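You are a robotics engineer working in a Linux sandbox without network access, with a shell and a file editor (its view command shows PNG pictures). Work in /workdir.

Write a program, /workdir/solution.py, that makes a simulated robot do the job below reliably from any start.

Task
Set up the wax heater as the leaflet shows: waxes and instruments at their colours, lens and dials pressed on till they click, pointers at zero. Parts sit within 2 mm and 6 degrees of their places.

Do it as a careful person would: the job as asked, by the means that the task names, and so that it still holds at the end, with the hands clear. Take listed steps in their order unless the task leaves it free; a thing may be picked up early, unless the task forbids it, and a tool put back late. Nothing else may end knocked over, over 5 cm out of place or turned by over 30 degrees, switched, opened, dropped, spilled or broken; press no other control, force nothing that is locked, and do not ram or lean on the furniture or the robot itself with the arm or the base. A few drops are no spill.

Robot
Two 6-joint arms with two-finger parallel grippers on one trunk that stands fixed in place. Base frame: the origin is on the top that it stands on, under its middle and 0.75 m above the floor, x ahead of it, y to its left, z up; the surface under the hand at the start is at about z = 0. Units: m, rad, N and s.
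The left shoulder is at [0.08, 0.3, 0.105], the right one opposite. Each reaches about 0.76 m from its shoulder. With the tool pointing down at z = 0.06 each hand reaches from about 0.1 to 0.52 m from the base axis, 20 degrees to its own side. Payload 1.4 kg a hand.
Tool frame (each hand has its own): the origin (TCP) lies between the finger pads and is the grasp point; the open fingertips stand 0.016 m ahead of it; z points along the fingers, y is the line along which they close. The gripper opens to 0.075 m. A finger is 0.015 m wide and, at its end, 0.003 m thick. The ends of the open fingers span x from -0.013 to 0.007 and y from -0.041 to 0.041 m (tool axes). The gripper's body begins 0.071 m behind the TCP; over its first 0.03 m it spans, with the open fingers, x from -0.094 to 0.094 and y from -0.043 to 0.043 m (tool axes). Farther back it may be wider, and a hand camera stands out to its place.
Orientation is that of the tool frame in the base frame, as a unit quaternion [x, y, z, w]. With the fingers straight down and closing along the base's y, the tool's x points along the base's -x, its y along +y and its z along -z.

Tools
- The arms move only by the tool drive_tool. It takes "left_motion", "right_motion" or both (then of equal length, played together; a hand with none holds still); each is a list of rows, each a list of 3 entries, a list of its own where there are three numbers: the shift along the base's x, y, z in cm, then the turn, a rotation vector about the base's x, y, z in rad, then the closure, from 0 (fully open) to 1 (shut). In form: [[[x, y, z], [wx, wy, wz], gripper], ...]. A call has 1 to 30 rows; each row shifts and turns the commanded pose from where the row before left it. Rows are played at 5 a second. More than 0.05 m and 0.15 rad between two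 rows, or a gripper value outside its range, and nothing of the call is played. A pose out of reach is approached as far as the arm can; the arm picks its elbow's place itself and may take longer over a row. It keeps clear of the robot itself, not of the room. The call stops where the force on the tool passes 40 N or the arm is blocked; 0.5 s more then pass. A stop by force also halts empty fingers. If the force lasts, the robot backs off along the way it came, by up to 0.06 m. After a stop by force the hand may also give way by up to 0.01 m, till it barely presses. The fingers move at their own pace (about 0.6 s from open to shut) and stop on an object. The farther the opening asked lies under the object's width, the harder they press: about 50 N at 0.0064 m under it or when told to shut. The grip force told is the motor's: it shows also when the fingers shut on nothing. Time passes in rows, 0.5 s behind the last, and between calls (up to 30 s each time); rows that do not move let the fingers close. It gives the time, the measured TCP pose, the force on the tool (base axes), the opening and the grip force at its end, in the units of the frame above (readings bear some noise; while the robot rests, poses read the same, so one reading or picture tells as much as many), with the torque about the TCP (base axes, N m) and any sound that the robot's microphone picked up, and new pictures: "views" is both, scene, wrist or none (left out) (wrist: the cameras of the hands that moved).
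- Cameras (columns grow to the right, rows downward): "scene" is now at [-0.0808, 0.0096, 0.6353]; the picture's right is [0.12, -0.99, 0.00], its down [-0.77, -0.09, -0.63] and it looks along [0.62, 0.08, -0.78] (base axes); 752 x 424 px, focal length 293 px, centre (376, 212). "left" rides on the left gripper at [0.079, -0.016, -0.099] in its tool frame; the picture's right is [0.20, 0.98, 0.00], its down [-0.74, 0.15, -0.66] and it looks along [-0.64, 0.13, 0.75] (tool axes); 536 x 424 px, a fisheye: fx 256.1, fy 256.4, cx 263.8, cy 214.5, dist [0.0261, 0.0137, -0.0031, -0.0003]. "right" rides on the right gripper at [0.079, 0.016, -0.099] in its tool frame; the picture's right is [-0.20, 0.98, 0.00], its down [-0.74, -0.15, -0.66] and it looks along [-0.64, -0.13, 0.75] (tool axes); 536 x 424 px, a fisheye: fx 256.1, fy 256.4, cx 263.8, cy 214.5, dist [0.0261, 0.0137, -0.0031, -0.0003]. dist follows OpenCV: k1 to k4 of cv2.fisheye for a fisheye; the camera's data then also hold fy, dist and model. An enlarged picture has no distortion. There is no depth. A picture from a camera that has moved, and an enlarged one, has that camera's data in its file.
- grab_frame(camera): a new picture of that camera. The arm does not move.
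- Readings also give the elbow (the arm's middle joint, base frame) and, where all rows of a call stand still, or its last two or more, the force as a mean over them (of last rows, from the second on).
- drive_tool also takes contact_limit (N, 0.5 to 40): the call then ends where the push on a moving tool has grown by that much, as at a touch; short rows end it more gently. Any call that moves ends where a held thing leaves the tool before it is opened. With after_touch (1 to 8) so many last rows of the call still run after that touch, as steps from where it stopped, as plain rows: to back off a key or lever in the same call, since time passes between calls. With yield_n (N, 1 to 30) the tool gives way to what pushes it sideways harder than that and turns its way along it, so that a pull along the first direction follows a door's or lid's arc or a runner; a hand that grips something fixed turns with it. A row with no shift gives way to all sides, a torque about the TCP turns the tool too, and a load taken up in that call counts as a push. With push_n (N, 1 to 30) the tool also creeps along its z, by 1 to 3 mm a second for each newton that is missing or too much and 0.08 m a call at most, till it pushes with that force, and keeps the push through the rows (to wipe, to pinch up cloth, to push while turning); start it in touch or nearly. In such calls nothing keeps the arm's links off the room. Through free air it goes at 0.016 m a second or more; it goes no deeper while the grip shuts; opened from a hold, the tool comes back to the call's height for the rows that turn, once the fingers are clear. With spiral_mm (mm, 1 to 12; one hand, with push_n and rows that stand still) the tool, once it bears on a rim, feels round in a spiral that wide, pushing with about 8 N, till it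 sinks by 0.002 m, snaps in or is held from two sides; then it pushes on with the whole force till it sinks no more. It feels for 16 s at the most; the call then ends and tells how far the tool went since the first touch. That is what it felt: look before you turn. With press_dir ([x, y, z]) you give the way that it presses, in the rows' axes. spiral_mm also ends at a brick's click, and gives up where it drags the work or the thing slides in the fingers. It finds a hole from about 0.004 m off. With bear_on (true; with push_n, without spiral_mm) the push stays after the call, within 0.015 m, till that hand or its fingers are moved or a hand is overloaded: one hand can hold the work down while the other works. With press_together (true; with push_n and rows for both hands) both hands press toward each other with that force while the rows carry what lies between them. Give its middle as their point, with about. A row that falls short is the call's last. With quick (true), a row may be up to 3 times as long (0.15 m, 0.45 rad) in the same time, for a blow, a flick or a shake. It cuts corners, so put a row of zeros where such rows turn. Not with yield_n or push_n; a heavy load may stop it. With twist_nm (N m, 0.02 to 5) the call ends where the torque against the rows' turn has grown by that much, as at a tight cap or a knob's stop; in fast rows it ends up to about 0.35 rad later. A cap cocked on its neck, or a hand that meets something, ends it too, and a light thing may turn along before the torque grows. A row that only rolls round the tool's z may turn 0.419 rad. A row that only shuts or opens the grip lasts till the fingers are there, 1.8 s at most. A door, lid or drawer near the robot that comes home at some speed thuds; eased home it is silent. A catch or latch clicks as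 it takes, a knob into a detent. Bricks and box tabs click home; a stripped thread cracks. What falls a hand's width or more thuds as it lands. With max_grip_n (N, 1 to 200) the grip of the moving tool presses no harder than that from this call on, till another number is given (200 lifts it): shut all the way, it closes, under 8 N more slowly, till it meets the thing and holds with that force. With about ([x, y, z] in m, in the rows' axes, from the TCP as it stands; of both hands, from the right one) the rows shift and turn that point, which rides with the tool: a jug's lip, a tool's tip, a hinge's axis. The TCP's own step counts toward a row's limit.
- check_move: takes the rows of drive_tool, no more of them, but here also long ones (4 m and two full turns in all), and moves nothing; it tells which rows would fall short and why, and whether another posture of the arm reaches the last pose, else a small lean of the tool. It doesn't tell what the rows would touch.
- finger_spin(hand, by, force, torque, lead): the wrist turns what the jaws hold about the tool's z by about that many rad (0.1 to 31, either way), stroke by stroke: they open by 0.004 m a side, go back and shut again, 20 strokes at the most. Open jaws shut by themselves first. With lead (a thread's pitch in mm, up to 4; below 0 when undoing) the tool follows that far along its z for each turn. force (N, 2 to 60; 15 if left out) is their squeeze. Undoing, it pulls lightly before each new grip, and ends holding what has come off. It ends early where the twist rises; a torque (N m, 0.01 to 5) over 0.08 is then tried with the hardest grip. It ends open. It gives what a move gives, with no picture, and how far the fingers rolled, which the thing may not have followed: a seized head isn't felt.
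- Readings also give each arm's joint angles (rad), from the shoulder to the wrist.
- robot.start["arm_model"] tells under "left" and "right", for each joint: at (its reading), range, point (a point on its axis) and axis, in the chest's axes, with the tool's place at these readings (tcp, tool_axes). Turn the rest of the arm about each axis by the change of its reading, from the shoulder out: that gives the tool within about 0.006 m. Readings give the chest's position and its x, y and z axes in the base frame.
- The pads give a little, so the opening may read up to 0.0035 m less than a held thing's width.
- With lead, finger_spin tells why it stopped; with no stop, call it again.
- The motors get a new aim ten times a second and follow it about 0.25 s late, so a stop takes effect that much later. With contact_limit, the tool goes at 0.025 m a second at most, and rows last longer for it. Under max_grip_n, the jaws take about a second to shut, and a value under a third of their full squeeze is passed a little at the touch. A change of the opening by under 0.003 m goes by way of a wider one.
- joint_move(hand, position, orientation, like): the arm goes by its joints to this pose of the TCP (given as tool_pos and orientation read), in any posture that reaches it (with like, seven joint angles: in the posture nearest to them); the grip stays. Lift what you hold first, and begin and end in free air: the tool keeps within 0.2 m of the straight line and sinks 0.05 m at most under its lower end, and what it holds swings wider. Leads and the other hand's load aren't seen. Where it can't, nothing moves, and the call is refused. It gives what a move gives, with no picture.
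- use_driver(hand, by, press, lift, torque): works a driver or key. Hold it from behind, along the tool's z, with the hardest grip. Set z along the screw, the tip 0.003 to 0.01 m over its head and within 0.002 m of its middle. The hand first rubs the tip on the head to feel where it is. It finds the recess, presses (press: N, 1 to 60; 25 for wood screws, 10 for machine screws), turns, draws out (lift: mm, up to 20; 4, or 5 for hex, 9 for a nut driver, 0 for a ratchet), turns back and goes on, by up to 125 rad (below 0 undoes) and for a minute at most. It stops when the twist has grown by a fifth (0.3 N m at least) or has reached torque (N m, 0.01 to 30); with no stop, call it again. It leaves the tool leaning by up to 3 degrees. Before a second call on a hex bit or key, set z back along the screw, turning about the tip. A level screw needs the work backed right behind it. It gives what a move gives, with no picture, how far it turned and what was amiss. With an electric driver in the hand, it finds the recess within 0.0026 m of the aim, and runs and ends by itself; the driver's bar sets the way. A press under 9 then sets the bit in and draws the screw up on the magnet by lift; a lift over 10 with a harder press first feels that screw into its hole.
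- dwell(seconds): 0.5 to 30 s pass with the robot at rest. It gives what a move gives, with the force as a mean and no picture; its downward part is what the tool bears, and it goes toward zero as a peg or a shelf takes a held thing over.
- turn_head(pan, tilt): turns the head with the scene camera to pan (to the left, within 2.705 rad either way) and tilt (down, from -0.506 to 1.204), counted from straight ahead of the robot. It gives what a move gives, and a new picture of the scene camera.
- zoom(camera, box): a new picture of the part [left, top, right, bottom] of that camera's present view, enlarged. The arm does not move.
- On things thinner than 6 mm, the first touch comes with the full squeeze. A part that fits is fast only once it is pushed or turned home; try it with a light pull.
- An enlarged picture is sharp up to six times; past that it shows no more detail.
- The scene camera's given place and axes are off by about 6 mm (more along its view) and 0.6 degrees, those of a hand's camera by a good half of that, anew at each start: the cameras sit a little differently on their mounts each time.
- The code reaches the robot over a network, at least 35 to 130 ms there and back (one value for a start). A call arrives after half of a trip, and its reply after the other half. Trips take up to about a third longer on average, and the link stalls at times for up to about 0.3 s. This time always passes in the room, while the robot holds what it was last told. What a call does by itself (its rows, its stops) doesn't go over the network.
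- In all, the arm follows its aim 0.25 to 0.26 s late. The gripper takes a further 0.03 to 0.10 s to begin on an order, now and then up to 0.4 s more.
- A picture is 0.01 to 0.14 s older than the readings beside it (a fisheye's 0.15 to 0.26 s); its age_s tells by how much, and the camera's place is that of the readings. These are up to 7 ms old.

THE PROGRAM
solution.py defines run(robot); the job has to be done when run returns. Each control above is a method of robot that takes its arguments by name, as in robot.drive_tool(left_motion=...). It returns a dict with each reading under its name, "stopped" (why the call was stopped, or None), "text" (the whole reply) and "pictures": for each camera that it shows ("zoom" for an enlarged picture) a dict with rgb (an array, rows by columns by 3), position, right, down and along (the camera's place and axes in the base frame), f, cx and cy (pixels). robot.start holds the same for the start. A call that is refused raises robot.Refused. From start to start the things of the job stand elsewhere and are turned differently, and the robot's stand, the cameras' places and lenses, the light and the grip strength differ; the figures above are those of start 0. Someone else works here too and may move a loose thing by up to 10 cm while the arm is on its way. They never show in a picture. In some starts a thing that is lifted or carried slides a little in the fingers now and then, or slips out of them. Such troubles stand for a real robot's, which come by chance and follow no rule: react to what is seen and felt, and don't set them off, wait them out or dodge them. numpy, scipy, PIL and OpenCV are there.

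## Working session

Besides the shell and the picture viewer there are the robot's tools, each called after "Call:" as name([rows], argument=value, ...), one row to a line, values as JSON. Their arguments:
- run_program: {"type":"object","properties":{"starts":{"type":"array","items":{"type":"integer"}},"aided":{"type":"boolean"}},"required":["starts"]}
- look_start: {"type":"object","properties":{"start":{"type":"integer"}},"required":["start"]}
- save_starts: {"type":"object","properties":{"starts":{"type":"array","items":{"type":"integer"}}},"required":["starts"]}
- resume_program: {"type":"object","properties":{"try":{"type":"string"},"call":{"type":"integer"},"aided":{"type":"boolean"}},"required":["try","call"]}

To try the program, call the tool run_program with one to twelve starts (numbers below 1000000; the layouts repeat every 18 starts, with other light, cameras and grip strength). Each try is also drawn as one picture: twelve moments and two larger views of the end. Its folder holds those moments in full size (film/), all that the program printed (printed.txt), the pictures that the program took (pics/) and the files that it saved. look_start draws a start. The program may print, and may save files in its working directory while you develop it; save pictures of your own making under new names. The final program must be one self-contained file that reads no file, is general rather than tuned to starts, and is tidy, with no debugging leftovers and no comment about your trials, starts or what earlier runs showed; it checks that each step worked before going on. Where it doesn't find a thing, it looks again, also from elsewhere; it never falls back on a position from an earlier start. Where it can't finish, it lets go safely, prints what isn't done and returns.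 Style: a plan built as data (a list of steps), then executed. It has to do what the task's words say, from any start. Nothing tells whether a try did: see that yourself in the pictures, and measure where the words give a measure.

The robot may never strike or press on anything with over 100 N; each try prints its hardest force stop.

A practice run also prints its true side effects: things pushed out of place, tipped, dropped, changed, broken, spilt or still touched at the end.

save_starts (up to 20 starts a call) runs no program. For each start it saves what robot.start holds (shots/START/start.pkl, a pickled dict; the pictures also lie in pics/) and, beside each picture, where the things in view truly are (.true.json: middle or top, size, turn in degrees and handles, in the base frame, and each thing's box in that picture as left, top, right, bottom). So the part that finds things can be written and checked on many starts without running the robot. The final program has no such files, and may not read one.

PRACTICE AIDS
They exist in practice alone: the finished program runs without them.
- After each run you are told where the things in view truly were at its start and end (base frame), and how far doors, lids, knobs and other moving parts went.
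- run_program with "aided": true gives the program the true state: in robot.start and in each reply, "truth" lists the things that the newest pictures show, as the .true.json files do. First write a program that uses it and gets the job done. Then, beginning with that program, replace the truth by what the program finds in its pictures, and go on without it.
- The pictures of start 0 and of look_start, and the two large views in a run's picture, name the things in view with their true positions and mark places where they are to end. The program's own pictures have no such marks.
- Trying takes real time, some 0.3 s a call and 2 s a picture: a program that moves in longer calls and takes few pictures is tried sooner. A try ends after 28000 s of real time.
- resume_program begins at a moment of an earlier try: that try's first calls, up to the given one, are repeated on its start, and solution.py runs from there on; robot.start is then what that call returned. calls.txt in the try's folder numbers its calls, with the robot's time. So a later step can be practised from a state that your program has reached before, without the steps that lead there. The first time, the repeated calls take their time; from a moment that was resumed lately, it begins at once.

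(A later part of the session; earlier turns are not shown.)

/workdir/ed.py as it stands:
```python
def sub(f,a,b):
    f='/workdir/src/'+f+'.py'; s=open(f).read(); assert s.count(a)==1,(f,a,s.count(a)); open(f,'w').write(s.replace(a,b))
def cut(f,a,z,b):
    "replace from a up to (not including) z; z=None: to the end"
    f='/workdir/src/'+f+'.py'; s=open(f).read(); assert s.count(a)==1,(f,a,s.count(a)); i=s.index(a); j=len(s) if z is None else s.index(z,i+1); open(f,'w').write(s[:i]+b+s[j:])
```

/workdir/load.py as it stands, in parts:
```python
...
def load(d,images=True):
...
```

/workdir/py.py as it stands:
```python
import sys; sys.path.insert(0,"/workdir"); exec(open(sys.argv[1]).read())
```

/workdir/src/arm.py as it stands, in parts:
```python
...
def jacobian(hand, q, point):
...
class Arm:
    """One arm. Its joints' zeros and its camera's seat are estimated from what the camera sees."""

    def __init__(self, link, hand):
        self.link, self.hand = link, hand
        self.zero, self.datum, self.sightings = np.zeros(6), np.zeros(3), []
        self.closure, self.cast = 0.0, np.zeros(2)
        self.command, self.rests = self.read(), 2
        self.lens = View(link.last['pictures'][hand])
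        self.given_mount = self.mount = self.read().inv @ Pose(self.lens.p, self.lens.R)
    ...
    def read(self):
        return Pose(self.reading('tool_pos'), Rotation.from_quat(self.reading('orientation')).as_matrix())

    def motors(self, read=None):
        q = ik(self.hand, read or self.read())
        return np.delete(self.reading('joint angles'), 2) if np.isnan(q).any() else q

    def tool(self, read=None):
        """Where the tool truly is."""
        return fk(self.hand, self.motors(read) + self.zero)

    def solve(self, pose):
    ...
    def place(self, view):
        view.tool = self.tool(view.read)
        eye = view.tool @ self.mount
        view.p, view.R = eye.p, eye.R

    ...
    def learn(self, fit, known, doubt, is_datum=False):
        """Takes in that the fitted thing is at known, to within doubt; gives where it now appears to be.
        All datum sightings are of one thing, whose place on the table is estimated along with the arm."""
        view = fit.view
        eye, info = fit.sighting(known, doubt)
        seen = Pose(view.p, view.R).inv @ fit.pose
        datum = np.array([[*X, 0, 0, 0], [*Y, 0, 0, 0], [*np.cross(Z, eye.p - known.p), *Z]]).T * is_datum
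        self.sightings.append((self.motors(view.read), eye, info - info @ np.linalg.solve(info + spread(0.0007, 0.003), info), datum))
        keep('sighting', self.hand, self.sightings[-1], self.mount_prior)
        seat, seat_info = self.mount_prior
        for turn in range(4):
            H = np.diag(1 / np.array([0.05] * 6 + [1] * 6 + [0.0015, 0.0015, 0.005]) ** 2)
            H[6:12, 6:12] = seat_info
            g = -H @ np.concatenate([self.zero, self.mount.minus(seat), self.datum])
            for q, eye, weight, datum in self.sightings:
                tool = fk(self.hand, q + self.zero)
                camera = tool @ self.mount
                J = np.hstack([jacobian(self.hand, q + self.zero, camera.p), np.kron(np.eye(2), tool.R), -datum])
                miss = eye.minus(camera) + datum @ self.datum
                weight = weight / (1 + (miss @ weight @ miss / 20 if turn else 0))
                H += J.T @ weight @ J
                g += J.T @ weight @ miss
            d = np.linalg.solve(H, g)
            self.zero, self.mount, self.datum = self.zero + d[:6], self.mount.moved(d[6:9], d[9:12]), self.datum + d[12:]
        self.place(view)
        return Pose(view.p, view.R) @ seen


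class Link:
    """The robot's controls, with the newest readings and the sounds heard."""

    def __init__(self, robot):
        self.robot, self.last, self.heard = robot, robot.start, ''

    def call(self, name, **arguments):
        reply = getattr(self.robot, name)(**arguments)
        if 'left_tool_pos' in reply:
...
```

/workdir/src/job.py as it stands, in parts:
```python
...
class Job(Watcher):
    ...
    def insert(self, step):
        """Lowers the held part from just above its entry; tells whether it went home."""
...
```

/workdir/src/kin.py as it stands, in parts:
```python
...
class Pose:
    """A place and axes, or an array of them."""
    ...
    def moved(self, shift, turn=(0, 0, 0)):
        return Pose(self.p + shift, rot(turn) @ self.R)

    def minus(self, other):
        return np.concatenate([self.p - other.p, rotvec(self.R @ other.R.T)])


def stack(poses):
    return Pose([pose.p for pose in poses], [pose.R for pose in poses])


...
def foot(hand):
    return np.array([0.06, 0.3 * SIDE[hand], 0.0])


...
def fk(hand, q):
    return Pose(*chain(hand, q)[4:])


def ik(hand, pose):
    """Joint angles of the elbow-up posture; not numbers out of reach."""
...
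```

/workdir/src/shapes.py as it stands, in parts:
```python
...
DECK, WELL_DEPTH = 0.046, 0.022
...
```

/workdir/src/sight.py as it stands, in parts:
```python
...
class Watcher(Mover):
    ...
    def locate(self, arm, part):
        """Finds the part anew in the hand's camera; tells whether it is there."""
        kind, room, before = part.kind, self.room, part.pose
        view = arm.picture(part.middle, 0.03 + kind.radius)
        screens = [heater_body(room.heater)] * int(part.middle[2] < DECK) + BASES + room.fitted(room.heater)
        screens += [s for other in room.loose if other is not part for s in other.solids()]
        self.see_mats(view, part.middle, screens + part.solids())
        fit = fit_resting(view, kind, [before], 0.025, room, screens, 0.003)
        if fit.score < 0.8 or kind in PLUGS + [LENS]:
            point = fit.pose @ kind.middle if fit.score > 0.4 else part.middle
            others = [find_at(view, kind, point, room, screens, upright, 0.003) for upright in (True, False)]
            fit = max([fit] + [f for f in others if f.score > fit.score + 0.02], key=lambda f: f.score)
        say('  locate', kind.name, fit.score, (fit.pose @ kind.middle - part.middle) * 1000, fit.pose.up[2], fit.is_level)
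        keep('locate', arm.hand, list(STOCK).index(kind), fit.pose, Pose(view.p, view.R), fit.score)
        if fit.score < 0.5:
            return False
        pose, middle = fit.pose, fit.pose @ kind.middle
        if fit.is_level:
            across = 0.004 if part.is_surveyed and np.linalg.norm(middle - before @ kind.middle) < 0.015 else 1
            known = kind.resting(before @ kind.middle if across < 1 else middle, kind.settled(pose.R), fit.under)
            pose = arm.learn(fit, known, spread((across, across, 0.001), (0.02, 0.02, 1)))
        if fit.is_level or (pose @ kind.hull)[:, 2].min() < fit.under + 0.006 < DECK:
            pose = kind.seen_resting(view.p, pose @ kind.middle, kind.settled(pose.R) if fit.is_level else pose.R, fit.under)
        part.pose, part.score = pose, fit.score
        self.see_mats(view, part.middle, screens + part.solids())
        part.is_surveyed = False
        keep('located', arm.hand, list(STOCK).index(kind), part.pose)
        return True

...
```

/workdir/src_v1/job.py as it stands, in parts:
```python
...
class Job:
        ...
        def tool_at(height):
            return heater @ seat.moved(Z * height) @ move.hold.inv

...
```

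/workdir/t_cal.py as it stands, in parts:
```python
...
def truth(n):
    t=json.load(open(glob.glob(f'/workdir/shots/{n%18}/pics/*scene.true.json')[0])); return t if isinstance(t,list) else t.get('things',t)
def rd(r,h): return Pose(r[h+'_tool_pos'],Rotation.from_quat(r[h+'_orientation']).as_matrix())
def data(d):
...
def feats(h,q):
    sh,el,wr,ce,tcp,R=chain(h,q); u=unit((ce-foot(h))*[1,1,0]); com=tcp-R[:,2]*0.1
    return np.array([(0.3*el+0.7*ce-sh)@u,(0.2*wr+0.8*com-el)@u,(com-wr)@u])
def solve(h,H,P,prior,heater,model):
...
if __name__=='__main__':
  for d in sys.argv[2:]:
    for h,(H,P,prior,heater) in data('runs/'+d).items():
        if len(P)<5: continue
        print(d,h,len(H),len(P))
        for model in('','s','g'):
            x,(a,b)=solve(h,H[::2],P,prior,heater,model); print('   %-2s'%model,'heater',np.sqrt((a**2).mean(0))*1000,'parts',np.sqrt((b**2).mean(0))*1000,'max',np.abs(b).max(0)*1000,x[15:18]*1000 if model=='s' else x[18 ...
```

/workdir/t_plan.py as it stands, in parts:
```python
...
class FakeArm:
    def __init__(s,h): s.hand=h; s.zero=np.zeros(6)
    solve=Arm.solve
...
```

```bash
cd /workdir; sed -n 103,146p src/kin.py; cat > /tmp/a.py <<'E'
from t_cal import *
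def solve2(h,H,P,prior,heater,model):
    q0=np.array([0,0.5,1.4,1.2,1.57,0]); S=H+P
    Q=np.array([s[0] for s in S]); F=np.array([feats(h,q) for q in Q])-[0.2,0.15,0.05]
    def cams(x):
        q=Q+x[:6]
        if 's' in model: q[:,1:4]+=x[15:18]*F
        if 'g' in model: q=q+x[18:24]*(Q-q0)
        if 'c' in model: q=q+x[24:30]*np.sin(Q-q0)+x[30:36]*(np.cos(Q-q0)-1)
        if '1' in model: q[:,0]+=x[24]*np.sin(Q[:,0])+x[30]*(np.cos(Q[:,0])-1)
        T=stack([fk(h,a) for a in q])@prior[0].moved(x[6:9],x[9:12])
        if 'b' in model: T=Pose(foot(h)).moved(x[36:39]*0.2,x[39:42])@Pose(-foot(h))@T
        if 't' in model: T=Pose(foot(h)).moved(Z*0,x[39:42])@Pose(-foot(h))@T
        return T
    def res(x,raw=False):
        hp=heater.moved([x[12],x[13],0],Z*x[14]); pt=Z*DECK; T=cams(x)
        a=np.array([np.r_[(T[i]@s[1])@pt-hp@pt,(T[i]@s[1]).minus(hp)[3:]] for i,s in enumerate(H)])
        b=np.array([T[len(H)+i]@s[1]-s[2] for i,s in enumerate(P)])
        if raw: return a,b
        return np.r_[(a/[.001,.001,.001,.006,.006,.005]).ravel(),(b/[.001,.001,.0012]).ravel(),x[:6]/.05,np.linalg.cholesky(prior[1]).T@x[6:12],x[12:15]/[.001,.001,.01],x[15:18]/.3,x[18:]/.05]
    r=least_squares(res,np.zeros(42),loss='soft_l1',f_scale=2,max_nfev=25); return r.x,res(r.x,True),r.cost
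for d,h in [a.split(':') for a in sys.argv[2:]]:
    H,P,prior,heater=data('runs/'+d)[h]; H=H[:5]+H[5::4]; print(d,h)
    for m in('','1','b','t','g','c','1t'):
        x,(a,b),c=solve2(h,H,P,prior,heater,m); print('  %-2s %4.0f'%(m,c),np.sqrt((a**2).mean(0))*1000,np.sqrt((b**2).mean(0))*1000,x[:6]*1000,{'1':x[[24,30]],'b':x[36:]*[.2,.2,.2,1,1,1],'t':x[39:],'g':x[18:24],'c':x[24:36],'':x[:0],'1t':x[[24,30,39,40]]}[m]*1000,flush=True)
E
(python3 py.py /tmp/a.py 015_start25:right 015_start22:left >/tmp/o1 2>&1 & python3 py.py /tmp/a.py 015_start10:left 015_start12:right > /tmp/o2 2>&1; wait); cat /tmp/o1 /tmp/o2| sed 's/  */ /g'
```

```text
    """Fingers down, leaning by tilt toward the heading yaw; they close level, across that heading."""
    return rot(Z * yaw) @ rot(-Y * tilt) @ DOWN


def chain(hand, q):
    """Shoulder, elbow, wrist, wrist centre, TCP and tool axes for six joint angles."""
    s = SIDE[hand]
    R = rot(-s * Z * q[0])
    shoulder = foot(hand) + R @ [SHOULDER_R, 0, SHOULDER_Z]
    R = R @ rot(Y * q[1])
    elbow = shoulder + R[:, 2] * UPPER
    R = R @ rot(Y * (q[2] - np.pi / 2))
    wrist = elbow + R @ [FORE[0], 0, FORE[1]]
    R = R @ rot(Y * (q[3] - np.pi / 2))
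    centre = wrist - R[:, 2] * WRIST
    R = R @ rot(s * X * (q[4] - np.pi / 2)) @ rot(s * Z * q[5]) @ DOWN
    return shoulder, elbow, wrist, centre, centre + R @ TOOL, R


def fk(hand, q):
    return Pose(*chain(hand, q)[4:])


def ik(hand, pose):
    """Joint angles of the elbow-up posture; not numbers out of reach."""
    s = SIDE[hand]
    x, y, z = np.moveaxis(pose.p - pose.R @ TOOL - foot(hand), -1, 0)
    az = np.arctan2(y, x)
    first, second, high = np.moveaxis(pose.R * DOWN.diagonal(), (-2, -1), (0, 1))
    out, across = first * np.cos(az) + second * np.sin(az), second * np.cos(az) - first * np.sin(az)
    pitch = np.arctan2(out[2], high[2])
    roll = np.arctan2(-across[2], np.hypot(out[2], high[2]))
    ahead = out * np.cos(pitch) - high * np.sin(pitch)
    r = np.hypot(x, y) - SHOULDER_R + WRIST * np.sin(pitch)
    h = z - SHOULDER_Z + WRIST * np.cos(pitch)
    fore = np.hypot(*FORE)
    c = (r * r + h * h - UPPER ** 2 - fore ** 2) / (2 * UPPER * fore)
    bend = np.arccos(np.where(np.abs(c) < 1, c, np.nan))
    q1 = np.arctan2(r, h) - np.arctan2(fore * np.sin(bend), UPPER + fore * c)
    q2 = bend + np.arctan2(FORE[1], FORE[0])
    return np.stack([-s * az, q1, q2, pitch + np.pi - q1 - q2, s * roll + np.pi / 2, s * np.arctan2(-ahead[1], ahead[0])], -1)


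def joint_margin(q):
015_start25 right
 364 [1. 1.6 1.7 7.3 6.9 3.1] [4.9 7.7 1.7] [ -4.5 17.7 -9.4 27.9 25.6 -49.7] []
 1 192 [1. 0.7 1.6 4.8 5.2 5.6] [3.5 1.7 2.2] [ 19.5 18.8 -10.8 32.4 30.1 -35.1] [-26.4 24.5]
 b 58 [0.9 0.8 0.6 6.4 3.1 2.7] [1.3 0.7 1. ] [ 1.3 2.2 -21.5 78.3 20.8 -34.1] [ 14.3 3.9 -11.2 -5.8 -13.5 1.3]
 t 359 [1. 1.6 1.7 7.3 6.1 3.1] [4.9 7.3 1.9] [ -2.5 7.9 -9.2 30.6 23.5 -49.6] [-4.1 9.4 -2.5]
 g 179 [0.9 0.9 1.2 5.6 3.1 3.8] [3.9 1.3 2. ] [ 16.2 22.1 -15.6 36.7 30.8 -29.5] [-29.5 2.3 6.5 4.2 -16.1 2.3]
 c 158 [1.1 0.9 0.8 5.7 4.3 4. ] [3.1 1.2 2. ] [ 21.3 16.6 -10.2 35.9 30.6 -30.2] [-28.4 10.6 5. -4.3 -18.1 3.1 27.2 -79.1 34.2 51.1 30.7 6.7]
 1t 179 [1.2 0.8 1.4 6.8 4.1 5.4] [3.2 1.7 1.9] [ 8.9 6.8 -9.6 35.8 26.6 -33.2] [-25.4 25.8 -6.6 10. ]
015_start22 left
 75 [0.7 1.1 0.9 2.5 7.1 2.2] [2.6 1.9 1.3] [ 13.6 -9.3 9. -16.4 31.1 -1.2] []
 1 51 [0.6 0.9 0.9 2.4 7.1 2.6] [1.4 1.4 1.3] [ 15.9 -9.9 9.9 -17.1 30.8 -0.1] [21.4 20.6]
 b 23 [0.6 0.7 0.5 1.4 4.5 2. ] [0.7 0.9 0.9] [ 3. 11.4 -6.3 -18.6 27.2 -4.2] [ -5.1 -2.2 -0.8 -1.9 -11.7 -3. ]
 t 64 [0.5 1. 0.8 3.7 6. 1.9] [2.6 1.6 0.9] [ 4.8 14.4 3.2 -17. 25. -0.9] [ -4.6 -20.2 -4.8]
 g 41 [0.5 0.7 0.5 1.7 4.6 3.3] [1.2 1.4 1.1] [ 14.8 -15.6 20.6 -21.9 30.9 -4.4] [17.4 15.2 -3.3 -9.2 -0.3 -2.9]
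 c 37 [0.6 0.7 0.5 2.3 4.7 2.7] [0.9 1.3 1. ] [ 15.3 -14.5 18.4 -20.8 30.3 -2.4] [ 21.2 11.2 -8.9 -14.4 5.5 -2.8 14. 7.5 -14.1 22. -28.7 0.9]
 1t 42 [0.6 1. 0.8 3.3 6. 2.1] [1.3 1.2 1. ] [ 6.2 9.9 5.1 -17.6 25.4 0.6] [ 20.3 24.8 -3.5 -17.2]
015_start10 left
 210 [0.4 0.6 0.8 2.9 2.3 2. ] [5. 2.8 2.9] [31.5 3.1 0.8 11.2 50. 3.4] []
 1 134 [0.4 1.3 0.8 3.4 2.7 4.4] [2.2 2.4 2.9] [18.1 5.9 -2.7 12.2 48.5 1.3] [-24.9 -1.5]
 b 22 [0.5 0.7 0.4 3.9 2.3 2. ] [0.5 0.4 0.6] [ 7.4 21. -5. 26.8 44.1 -2.3] [ 8.1 -2.4 -3.5 -3.3 -26.1 -7.5]
 t 186 [0.5 0.6 0.4 3.3 2.1 2. ] [5.4 2.6 1.1] [14.7 25.4 -3.7 11. 45.2 2.5] [ -1.9 -19.4 -14.7]
 g 118 [0.6 1. 0.9 3.7 2.1 3. ] [1.6 2.4 2.8] [19.4 4.8 -0.3 11.1 50.6 -1.5] [-20.8 -0.4 -3. -6.6 26.7 3.2]
 c 113 [0.6 1. 0.8 4.3 3.2 3.1] [1.4 2.4 2.5] [18.4 3.2 0.1 11.8 49.2 0.1] [-25.4 11.8 -3.3 -11.7 9.4 5.5 1.1 -80.3 11. 18. 79.9 1.3]
 1t 101 [0.4 1.3 0.6 3.3 2.6 5. ] [2. 2.3 1.1] [ 6.9 34.7 -9.7 12. 40.9 -0.5] [-27. 1.4 0.3 -24.5]
015_start12 right
 274 [ 0.8 1.3 2.2 8.8 16.6 2.5] [2.7 3.7 5.4] [ 12. -9.6 18.3 -46.1 -21.8 27.2] []
 1 249 [ 0.6 1. 2.1 7.7 17.5 4.7] [2.4 2.1 5.7] [ -7.8 -11.3 19.5 -45.2 -25.1 20.5] [30.8 13.7]
 b 26 [0.4 0.7 0.3 2.9 4.7 2.1] [0.6 0.7 0.8] [ -5. 14.5 8.1 -62.2 -35.5 21.5] [-10.5 -3.6 1.5 -7.8 -22.6 -5. ]
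 t 126 [0.6 1.4 1.1 5.3 6.4 2. ] [1.9 3.7 1.8] [ 2.5 11.9 25.9 -57.5 -34.5 25.2] [ 2. -37. 2.5]
 g 118 [ 0.6 0.9 0.6 5.3 10.8 4.4] [1.9 1.9 2.7] [ -8.1 -20.9 38.9 -55.6 -24.9 23.7] [ 18.5 52.7 8.4 3.8 -26.4 1.3]
 c 112 [ 0.6 0.8 0.6 4.7 10. 5. ] [1.4 2.1 2.9] [ -8.4 -20.6 38.4 -55.5 -24. 23.5] [ 31.7 53. 6.4 -1.2 -3.8 -0.3 10.8 7.6 -11.7 38.4 -59.3 -3.2]
 1t 91 [0.5 0.7 1.2 5. 5.9 4.9] [1.8 1.5 2.1] [-10.6 1.4 30.7 -57. -40.4 18.2] [ 31.4 6.7 -4.6 -33.7]
```

```bash
cd /workdir; python3 - <<'E'
s=open('/tmp/a.py').read(); i=s.index("for d,h in [a.split")
s=s[:i]+'''for d in sys.argv[2:]:
  for h,(H,P,prior,heater) in data('runs/'+d).items():
    if len(P)<6: continue
    H=H[:5]+H[5::4]; x,(a,b),c=solve2(h,H,P,prior,heater,'b'); print(d,h[0],len(P),np.sqrt((b**2).mean(0))*1000,'base',x[36:]*[.2,.2,.2,1,1,1]*1000,'zero',(x[:6]*1000).round(),flush=True)
'''
open('t_base.py','w').write(s)
E
(python3 py.py t_base.py 014_start0 014_start1 014_start3 014_start5 014_start6 015_start9 >/tmp/o1 2>&1 & python3 py.py t_base.py 015_start11 015_start12 015_start22 015_start23 015_start24 015_start25 > /tmp/o2 2>&1; wait); cat /tmp/o1 /tmp/o2| sed 's/  */ /g'; grep -n "\.zero" src/{arm,plan,motion,sight,job}.py | cut -c1-150
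```

```text
014_start0 l 15 [0.7 1.3 0.5] base [ -3.2 2.9 1.4 3.1 -19.1 6.6] zero [ -7. 20. 2. -24. -41. 22.]
014_start1 l 6 [0.6 0.3 1. ] base [ 2.1 -2.7 3.3 6.7 -11. -5.1] zero [ 5. 5. 14. -13. 29. -21.]
014_start1 r 8 [0.8 0.4 1.4] base [ 5.1 4.2 -4.4 -2.3 -10.3 5.3] zero [ 5. 2. -7. 24. 47. -59.]
014_start3 l 13 [1. 1.3 0.8] base [-14.4 0.1 2.7 -3.8 -19.5 -5.5] zero [ 5. 21. 2. -68. 22. -13.]
014_start5 l 10 [0.9 0.7 0.4] base [ 18. -1.2 3.4 -5.2 -17.6 -3.5] zero [ 4. 15. 26. 37. 15. 16.]
014_start5 r 9 [0.7 0.8 0.6] base [ -7.9 -2.6 2.6 -3.6 -18.1 -4.3] zero [ -4. 19. 6. -47. -27. 28.]
014_start6 r 10 [0.9 0.9 0.9] base [ 5.6 0.9 -0.2 -6.3 -9.9 -1.7] zero [ -2. 5. 7. 11. -8. -50.]
015_start9 l 9 [1.7 0.6 0.4] base [ -8.7 -3.9 1.2 3.3 -16.6 -5.1] zero [ 5. 14. 2. -44. 41. -22.]
015_start11 l 17 [1.1 1. 0.8] base [ 17. -0.5 -8.4 -0.1 -15.1 -3.7] zero [ 4. 17. -23. 91. 26. 8.]
015_start12 l 11 [1.2 0.5 1.1] base [-1.9 1.4 -3.9 9.5 -5.1 4.4] zero [ -4. 4. -20. 7. -23. 3.]
015_start12 r 15 [0.6 0.7 0.8] base [-10.5 -3.6 1.5 -7.8 -22.6 -5. ] zero [ -5. 15. 8. -62. -36. 21.]
015_start22 l 11 [0.7 0.9 0.9] base [ -5.1 -2.2 -0.8 -1.9 -11.7 -3. ] zero [ 3. 11. -6. -19. 27. -4.]
015_start23 l 8 [0.7 0.7 0.5] base [15.2 -2.1 0.5 5.3 -6.1 -1.9] zero [ 2. -5. 23. 42. 14. 2.]
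015_start23 r 7 [0.8 0.6 0.6] base [ -7.8 -1.5 0.2 -4.4 -17.7 -5.9] zero [ -6. 15. 0. -38. -31. 24.]
015_start24 r 11 [0.7 0.8 0.7] base [ 6.3 1.6 -0.9 -0.7 -15.7 -0.6] zero [ -1. 12. 6. 13. -3. -43.]
015_start25 l 8 [8.6 6.4 0.6] base [-6.2 2.6 4.6 10.7 -9.3 12.9] zero [-13. 11. 7. -2. -29. 98.]
015_start25 r 21 [1.3 0.7 1. ] base [ 14.3 3.9 -11.2 -5.8 -13.5 1.3] zero [ 1. 2. -22. 78. 21. -34.]
src/arm.py:29:        self.zero, self.datum, self.sightings = np.zeros(6), np.zeros(3), []
src/arm.py:30:        self.closure, self.cast = 0.0, np.zeros(2)
src/arm.py:48:        return fk(self.hand, self.motors(read) + self.zero)
src/arm.py:52:        return ik(self.hand, pose) - self.zero
src/arm.py:78:        return motors + jacobian(self.hand, motors + self.zero, point)[:3].T @ force / STIFFNESS
src/arm.py:128:            g = -H @ np.concatenate([self.zero, self.mount.minus(seat), self.datum])
src/arm.py:130:                tool = fk(self.hand, q + self.zero)
src/arm.py:132:                J = np.hstack([jacobian(self.hand, q + self.zero, camera.p), np.kron(np.eye(2), tool.R), -datum])
src/arm.py:138:            self.zero, self.mount, self.datum = self.zero + d[:6], self.mount.moved(d[6:9], d[9:12]), self.datum + d[12:]
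src/plan.py:214:    return stack([fk(arm.hand, q + arm.zero) for q in steps + [path[-1]]])
src/motion.py:90:        path, trim, shake = self.line(arm, tool), np.zeros(6), SHAKE
src/sight.py:76:        room, arms = self.room, [b for arm in self.arms for b in bones(arm.hand, arm.motors() + arm.zero)]
src/sight.py:172:        say('calibrated', arm.hand, arm.zero * 1000, arm.datum * 1000, arm.cast)
```

```bash
cd /workdir; cat > /tmp/e.py <<'E'
import sys; sys.path.insert(0,'/workdir')
from ed import *
sub('arm',"""One arm. Its joints' zeros and its camera's seat are estimated from what the camera sees.""","""One arm. Its joints' zeros, the stand of its foot and its camera's seat are estimated from what the camera sees.""")
sub('arm',"""        self.zero, self.datum, self.sightings = np.zeros(6), np.zeros(3), []
""","""        self.zero, self.base, self.datum, self.sightings = np.zeros(6), Pose(Z * 0), np.zeros(3), []
""")
sub('arm',"""    def tool(self, read=None):
        \"\"\"Where the tool truly is.\"\"\"
        return fk(self.hand, self.motors(read) + self.zero)
""","""    def tool_at(self, motors):
        \"\"\"Where the tool truly is at these motor angles.\"\"\"
        return self.base @ fk(self.hand, motors + self.zero)

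    def tool(self, read=None):
        return self.tool_at(self.motors(read))
""")
sub('arm',"return ik(self.hand, pose) - self.zero","return ik(self.hand, self.base.inv @ pose) - self.zero")
sub('plan',"fk(arm.hand, q + arm.zero) for q in steps","arm.tool_at(q) for q in steps")
cut('arm',"        seat, seat_info = self.mount_prior","class Link:","""        self.adjust()
        self.place(view)
        return Pose(view.p, view.R) @ seen

    def adjust(self):
        \"\"\"Finds the zeros, the stand, the camera's seat and the datum that agree best with all sightings.\"\"\"
        (seat, seat_info), nominal = self.mount_prior, Pose(foot(self.hand))
        for turn in range(4):
            stand = self.base @ nominal
            H = np.diag(1 / np.array([0.05] * 6 + [0.011, 0.004, 0.005, 0.007, 0.018, 0.005] + [1] * 6 + [0.0015, 0.0015, 0.005]) ** 2)
            H[12:18, 12:18] = seat_info
            g = -H @ np.concatenate([self.zero, stand.minus(nominal), self.mount.minus(seat), self.datum])
            for q, eye, weight, datum in self.sightings:
                tool = self.tool_at(q)
                camera, lever = tool @ self.mount, np.eye(6)
                lever[:3, 3:] = np.cross(np.eye(3), camera.p - stand.p).T
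                J = np.hstack([jacobian(self.hand, q + self.zero, self.base.inv @ camera.p), lever, np.kron(np.eye(2), tool.R), -datum])
                miss = eye.minus(camera) + datum @ self.datum
                weight = weight / (1 + (miss @ weight @ miss / 20 if turn else 0))
                H += J.T @ weight @ J
                g += J.T @ weight @ miss
            d = np.linalg.solve(H, g)
            self.zero, self.base = self.zero + d[:6], stand.moved(d[6:9], d[9:12]) @ nominal.inv
            self.mount, self.datum = self.mount.moved(d[12:15], d[15:18]), self.datum + d[18:]


""")
sub('sight',"across = 0.004 if part.is_surveyed and np.linalg.norm(middle - before @ kind.middle) < 0.015 else 1","across = 0.002 if part.is_surveyed and np.linalg.norm(middle - before @ kind.middle) < 0.022 else 1")
sub('sight',"arm.zero * 1000, arm.datum * 1000","arm.zero * 1000, (arm.base @ Pose(foot(arm.hand))).minus(Pose(foot(arm.hand))) * 1000, arm.datum * 1000")
E
python3 /tmp/e.py; sed -i 's/def __init__(s,h): s.hand=h; s.zero=np.zeros(6)/def __init__(s,h): s.hand=h; s.zero=np.zeros(6); s.base=Pose(Z*0)/' t_plan.py; sed -n 35,66p src/kin.py
cat > /tmp/a.py <<'E'
# error of the TCP at the start pose under the fitted models; survey accuracy
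from t_cal import *
import re
for l in open('/tmp/o1').readlines()+open('/tmp/o2').readlines():
    d,h=l.split()[:2]; h={'l':'left','r':'right'}[h]; v=[np.array(x.split(),float)/1000 for x in re.findall(r'\[(.*?)\]',l)]
    s=pickle.load(open('runs/'+d+'/log.pkl','rb'))[0][2]; q=ik(h,rd(s,h))
    T=Pose(foot(h)).moved(v[1][:3],v[1][3:])@Pose(-foot(h))@fk(h,q+v[2]); print(d,h,T.minus(rd(s,h))*1000)
E=[]
for d in sorted(glob.glob('runs/015*')):
    T=truth(int(d.split('start')[1])); l=[l for l in open(d+'/out.txt') if 'survey' in l][0]
    for k,x,y,u in re.findall(r'(\w+):[\d.]+\((-?\d+),(-?\d+),(-?[\d.]+)\)',l):
        e=min((np.array([int(x),int(y)])-np.array(t['centre'][:2])*1000 for t in T),key=np.linalg.norm)
        if np.linalg.norm(e)<15: E.append(e)
print(len(E),np.mean(E,0),np.std(E,0),np.percentile(np.linalg.norm(E,axis=1),[50,90,100]))
E
python3 py.py /tmp/a.py | sed 's/  */ /g'
```

```text
    """A place and axes, or an array of them."""

    def __init__(self, p, R=np.eye(3)):
        self.p, self.R = np.array(p, float), np.array(R, float)

    def __matmul__(self, other):
        if isinstance(other, Pose):
            return Pose((self.R @ other.p[..., None])[..., 0] + self.p, self.R @ other.R)
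        return np.asarray(other, float) @ np.swapaxes(self.R, -1, -2) + (self.p if self.p.ndim == 1 else self.p[..., None, :])

    def __getitem__(self, index):
        return Pose(self.p[index], self.R[index])

    @property
    def inv(self):
        return Pose(-self.R.T @ self.p, self.R.T)

    @property
    def up(self):
        return self.R[..., 2]

    def moved(self, shift, turn=(0, 0, 0)):
        return Pose(self.p + shift, rot(turn) @ self.R)

    def minus(self, other):
        return np.concatenate([self.p - other.p, rotvec(self.R @ other.R.T)])


def stack(poses):
    return Pose([pose.p for pose in poses], [pose.R for pose in poses])


014_start0 left [ 0.2 -0.6 0.2 -37.8 -20.6 35.8]
014_start1 left [ 0.8 -1.1 2. 35.5 -5. -31.5]
014_start1 right [ -0.2 -2.5 1.3 -47.8 9.3 70.6]
014_start3 left [ -0.5 1. -0.7 17.8 -64.7 -23.2]
014_start5 left [ 1.3 -1.2 1.3 11.3 60.2 7.7]
014_start5 right [ 0.2 0.7 -0.7 23.2 -39.5 -36.6]
014_start6 right [ 0.4 -0.5 0.7 3.1 12.9 46. ]
015_start9 left [ -0.3 -0. 0.1 44.1 -44.6 -32.1]
015_start11 left [-0.9 1.1 0.9 27.1 69.6 -0.9]
015_start12 left [ 0.3 -0.9 1. -13.5 -14. 11.6]
015_start12 right [ 0.2 0.9 0.1 28.2 -61.1 -31. ]
015_start22 left [ -0.4 0.6 0.1 25. -25.9 -10.1]
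015_start23 left [-0.9 -1.6 1.7 19.9 53.8 -2.2]
015_start23 right [ -0.5 1.2 -0.3 26.4 -40.3 -36.2]
015_start24 right [ 0.2 -0.3 0. 3.5 15.1 41.3]
015_start25 left [ -7.9 1. 2.9 -16.8 8.1 124.5]
015_start25 right [ 1.8 11.2 -0.4 25.4 40. 37. ]
118 [-0.1 -0.1] [1.2 1. ] [1. 2.2 7.2]
```

```bash
cd /workdir; ls; wc -l src/*.py; ls runs 2>/dev/null | tail -5
```

```text
aimerr.py
ed.py
ev.py
getv.py
holderr.py
lab.py
lib.py
load.py
meas.py
mk.sh
mock.py
old
pics
py.py
runs
shots
show.py
solution.py
src
src_v1
src_v2
src_v3
start0
t_base.py
t_cal.py
t_plan.py
t_seat.py
t_slide.py
t_survey.py
tile.py
   193 src/arm.py
    91 src/cam.py
    41 src/dev.py
    31 src/e1.py
    57 src/e2.py
    79 src/e3.py
    45 src/e4.py
    23 src/e5.py
    20 src/e6.py
    27 src/e7.py
    34 src/eh.py
   155 src/fit.py
    51 src/heater.py
   304 src/job.py
   155 src/kin.py
   122 src/motion.py
    91 src/parts.py
   262 src/plan.py
   139 src/shapes.py
   275 src/sight.py
    85 src/space.py
   286 src/survey.py
    64 src/turned.py
  2630 total
015_start22
015_start23
015_start24
015_start25
015_start9
```

```bash
cd /workdir; cat src/arm.py
```

```text
# ---------------------------------------------------------------- the arms
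OPENING, TIP = 0.075, 0.016
STIFFNESS = np.array([80, 80, 80, 10, 10, 10])


def jacobian(hand, q, point):
    shoulder, elbow, wrist, centre, _, R = chain(hand, q)
    s = SIDE[hand]
    turned = rot(-s * Z * q[0])
    roll = turned @ rot(Y * (q[1] + q[2] + q[3] - np.pi))[:, 0]
    axes = np.array([-s * Z, *[turned[:, 1]] * 3, s * roll, -s * R[:, 2]])
    return np.vstack([np.cross(axes, point - np.array([foot(hand), shoulder, elbow, wrist, centre, centre])).T, axes.T])


def fused(given, sightings):
    """The pose that agrees best with several sightings of it, and its information matrix."""
    info = sum(weight for _, weight in sightings)
    step = np.linalg.solve(info, sum(weight @ pose.minus(given) for pose, weight in sightings))
    return given.moved(step[:3], step[3:]), info


class Arm:
    """One arm. Its joints' zeros, the stand of its foot and its camera's seat are estimated from what the camera sees."""

    def __init__(self, link, hand):
        self.link, self.hand = link, hand
        self.zero, self.base, self.datum, self.sightings = np.zeros(6), Pose(Z * 0), np.zeros(3), []
        self.closure, self.cast = 0.0, np.zeros(2)
        self.command, self.rests = self.read(), 2
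        self.lens = View(link.last['pictures'][hand])
        self.given_mount = self.mount = self.read().inv @ Pose(self.lens.p, self.lens.R)
        self.mount_prior = (self.given_mount, spread(0.004, 0.005))

    def reading(self, name):
        return self.link.last[f'{self.hand}_{name}']

    def read(self):
        return Pose(self.reading('tool_pos'), Rotation.from_quat(self.reading('orientation')).as_matrix())

    def motors(self, read=None):
        q = ik(self.hand, read or self.read())
        return np.delete(self.reading('joint angles'), 2) if np.isnan(q).any() else q

    def tool_at(self, motors):
        """Where the tool truly is at these motor angles."""
        return self.base @ fk(self.hand, motors + self.zero)

    def tool(self, read=None):
        return self.tool_at(self.motors(read))

    def solve(self, pose):
        """The motor angles that truly put the tool at pose."""
        return ik(self.hand, self.base.inv @ pose) - self.zero

    def rows(self, path, pace):
        """Rows from the present command along a path of motor angles; pace is the longest step."""
        poses, q = [], self.motors(self.command)
        for goal in path:
            probe = [fk(self.hand, q + (goal - q) * t) for t in np.linspace(0, 1, 7)]
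            steps = np.array([b.minus(a) for a, b in zip(probe, probe[1:])])
            need = np.maximum(np.linalg.norm(steps[:, :3], axis=1) / pace, np.linalg.norm(steps[:, 3:], axis=1) / 0.13)
            n = max(1, int(np.ceil(need.max() * 6)))
            poses += [fk(self.hand, q + (goal - q) * k / n) for k in range(1, n + 1)]
            q = goal
        steps = [b.minus(a) for a, b in zip([self.command] + poses, poses)]
        return [[(d[:3] * 100).tolist(), d[3:].tolist(), self.closure] for d in steps], poses[-1]

    def follow(self, path, pace=0.04, rest=0, **options):
        """Drives along a path of motor angles; tells why it was stopped, if it was."""
        return self.link.drive({self: path}, pace, rest, **options)

    def rest(self):
        """Takes in that the arm stands free where it was told to: after a stop, its command is known only roughly."""
        self.rests = min(self.rests + 1, 6)
        self.command = self.command.moved(*np.split(self.read().minus(self.command) / self.rests, 2))

    def pushing(self, motors, point, force):
        """The command under which the arm, held at these motor angles, pushes with that force at that point."""
        return motors + jacobian(self.hand, motors + self.zero, point)[:3].T @ force / STIFFNESS

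    def reaches(self, path):
        """Whether the robot's guard against hitting itself lets the arm follow a path of motor angles."""
        path = [self.motors(self.command), *path]
        counts = [np.abs(b - a).max() for a, b in zip(path, path[1:])]
        counts = [1 + int(count / max(0.12, sum(counts) / (30 - len(path)))) for count in counts]
        poses = [self.command] + [fk(self.hand, q) for a, b, n in zip(path, path[1:], counts) for q in np.linspace(a, b, n + 1)[1:]]
        rows = [[(d[:3] * 100).tolist(), d[3:].tolist(), self.closure] for d in (b.minus(a) for a, b in zip(poses, poses[1:]))]
        return 'fall short' not in self.link.call('check_move', **{self.hand + '_motion': rows})['text']

    def picture(self, point, radius):
        """A view of the hand's camera at its true place, enlarged around a ball, with the fingers masked."""
        view = self.link.zoom(self.hand, self.lens, (self.tool() @ self.mount).inv @ point, radius)
        view.read = Pose(view.p, view.R) @ self.given_mount.inv
        self.place(view)
        view.mask, view.cast = view.blank(), self.cast
        for finger in Fingers(self.reading('grip_width')).both:
            view.paint(view.mask, view.tool @ finger.rings.reshape(-1, 3), 2 + 0.006 * view.f[0])
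        return view

    def place(self, view):
        view.tool = self.tool(view.read)
        eye = view.tool @ self.mount
        view.p, view.R = eye.p, eye.R

    def find_fingers(self):
        """Learns from a picture of the fingers where the camera sits on the hand."""
        view, origin = self.picture(self.tool() @ (Z * 0.005), 0.05), Pose(Z * 0)
        view.p, view.R, view.mask = self.mount.p, self.mount.R, None
        fit = Fit(view, Fingers(self.reading('grip_width'))).near([origin], 0.012, spread(0.005, 0.002))
        if fit.score > 0.45:
            self.mount_prior = fused(self.mount, [self.mount_prior, fit.sighting(origin, spread(0.0003, 1.0))])
            self.mount = self.mount_prior[0]
        say('fingers', self.hand, fit.score, self.mount.minus(self.given_mount) * 1000)
        return fit.score > 0.45

    def learn(self, fit, known, doubt, is_datum=False):
        """Takes in that the fitted thing is at known, to within doubt; gives where it now appears to be.
        All datum sightings are of one thing, whose place on the table is estimated along with the arm."""
        view = fit.view
        eye, info = fit.sighting(known, doubt)
        seen = Pose(view.p, view.R).inv @ fit.pose
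        datum = np.array([[*X, 0, 0, 0], [*Y, 0, 0, 0], [*np.cross(Z, eye.p - known.p), *Z]]).T * is_datum
        self.sightings.append((self.motors(view.read), eye, info - info @ np.linalg.solve(info + spread(0.0007, 0.003), info), datum))
        keep('sighting', self.hand, self.sightings[-1], self.mount_prior)
        self.adjust()
        self.place(view)
        return Pose(view.p, view.R) @ seen

    def adjust(self):
        """Finds the zeros, the stand, the camera's seat and the datum that agree best with all sightings."""
        (seat, seat_info), nominal = self.mount_prior, Pose(foot(self.hand))
        for turn in range(4):
            stand = self.base @ nominal
            H = np.diag(1 / np.array([0.05] * 6 + [0.011, 0.004, 0.005, 0.007, 0.018, 0.005] + [1] * 6 + [0.0015, 0.0015, 0.005]) ** 2)
            H[12:18, 12:18] = seat_info
            g = -H @ np.concatenate([self.zero, stand.minus(nominal), self.mount.minus(seat), self.datum])
            for q, eye, weight, datum in self.sightings:
                tool = self.tool_at(q)
                camera, lever = tool @ self.mount, np.eye(6)
                lever[:3, 3:] = np.cross(np.eye(3), camera.p - stand.p).T
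                J = np.hstack([jacobian(self.hand, q + self.zero, self.base.inv @ camera.p), lever, np.kron(np.eye(2), tool.R), -datum])
                miss = eye.minus(camera) + datum @ self.datum
                weight = weight / (1 + (miss @ weight @ miss / 20 if turn else 0))
                H += J.T @ weight @ J
                g += J.T @ weight @ miss
            d = np.linalg.solve(H, g)
            self.zero, self.base = self.zero + d[:6], stand.moved(d[6:9], d[9:12]) @ nominal.inv
            self.mount, self.datum = self.mount.moved(d[12:15], d[15:18]), self.datum + d[18:]


class Link:
    """The robot's controls, with the newest readings and the sounds heard."""

    def __init__(self, robot):
        self.robot, self.last, self.heard = robot, robot.start, ''

    def call(self, name, **arguments):
        reply = getattr(self.robot, name)(**arguments)
        if 'left_tool_pos' in reply:
            self.last = reply
        self.heard += str(reply.get('heard', ''))
        return reply

    def drive(self, paths, pace=0.04, rest=0, **options):
        rows, ends = {}, {}
        for arm, path in paths.items():
            rows[arm], ends[arm] = arm.rows(path, pace)
        n = max(len(r) for r in rows.values()) + rest
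        for arm in rows:
            rows[arm] += [[[0, 0, 0], [0, 0, 0], arm.closure]] * (n - len(rows[arm]))
        for i in range(0, n, 30):
            reply = self.call('drive_tool', **{arm.hand + '_motion': r[i:i + 30] for arm, r in rows.items()}, **options)
            stopped = reply['stopped'] or ('out of reach' if 'out of reach' in reply['text'] else None)
            if stopped:
                for arm in rows:
                    arm.command, arm.rests = arm.read(), 0
                return stopped
        for arm in rows:
            arm.command = ends[arm]
        return None

    def zoom(self, camera, whole, local, radius):
        """An enlarged view around a ball given in the camera's own axes."""
        half = np.tan(np.arcsin(min(0.85, radius / np.linalg.norm(local))))
        across = unit(np.cross(Y, local))
        ring = unit(local) + half * np.array([across, -across, np.cross(unit(local), across), np.cross(across, unit(local))])
        px = whole.pixels(ring) + 0.5
        size = whole.rgb.shape[1::-1]
        low, high = np.clip(px.min(0), 0, np.subtract(size, 20)), np.clip(px.max(0), 20, size)
        box = [float(v) for v in (*low, *np.maximum(high, low + 20))]
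        return View(self.call('zoom', camera=camera, box=box)['pictures']['zoom'])
```

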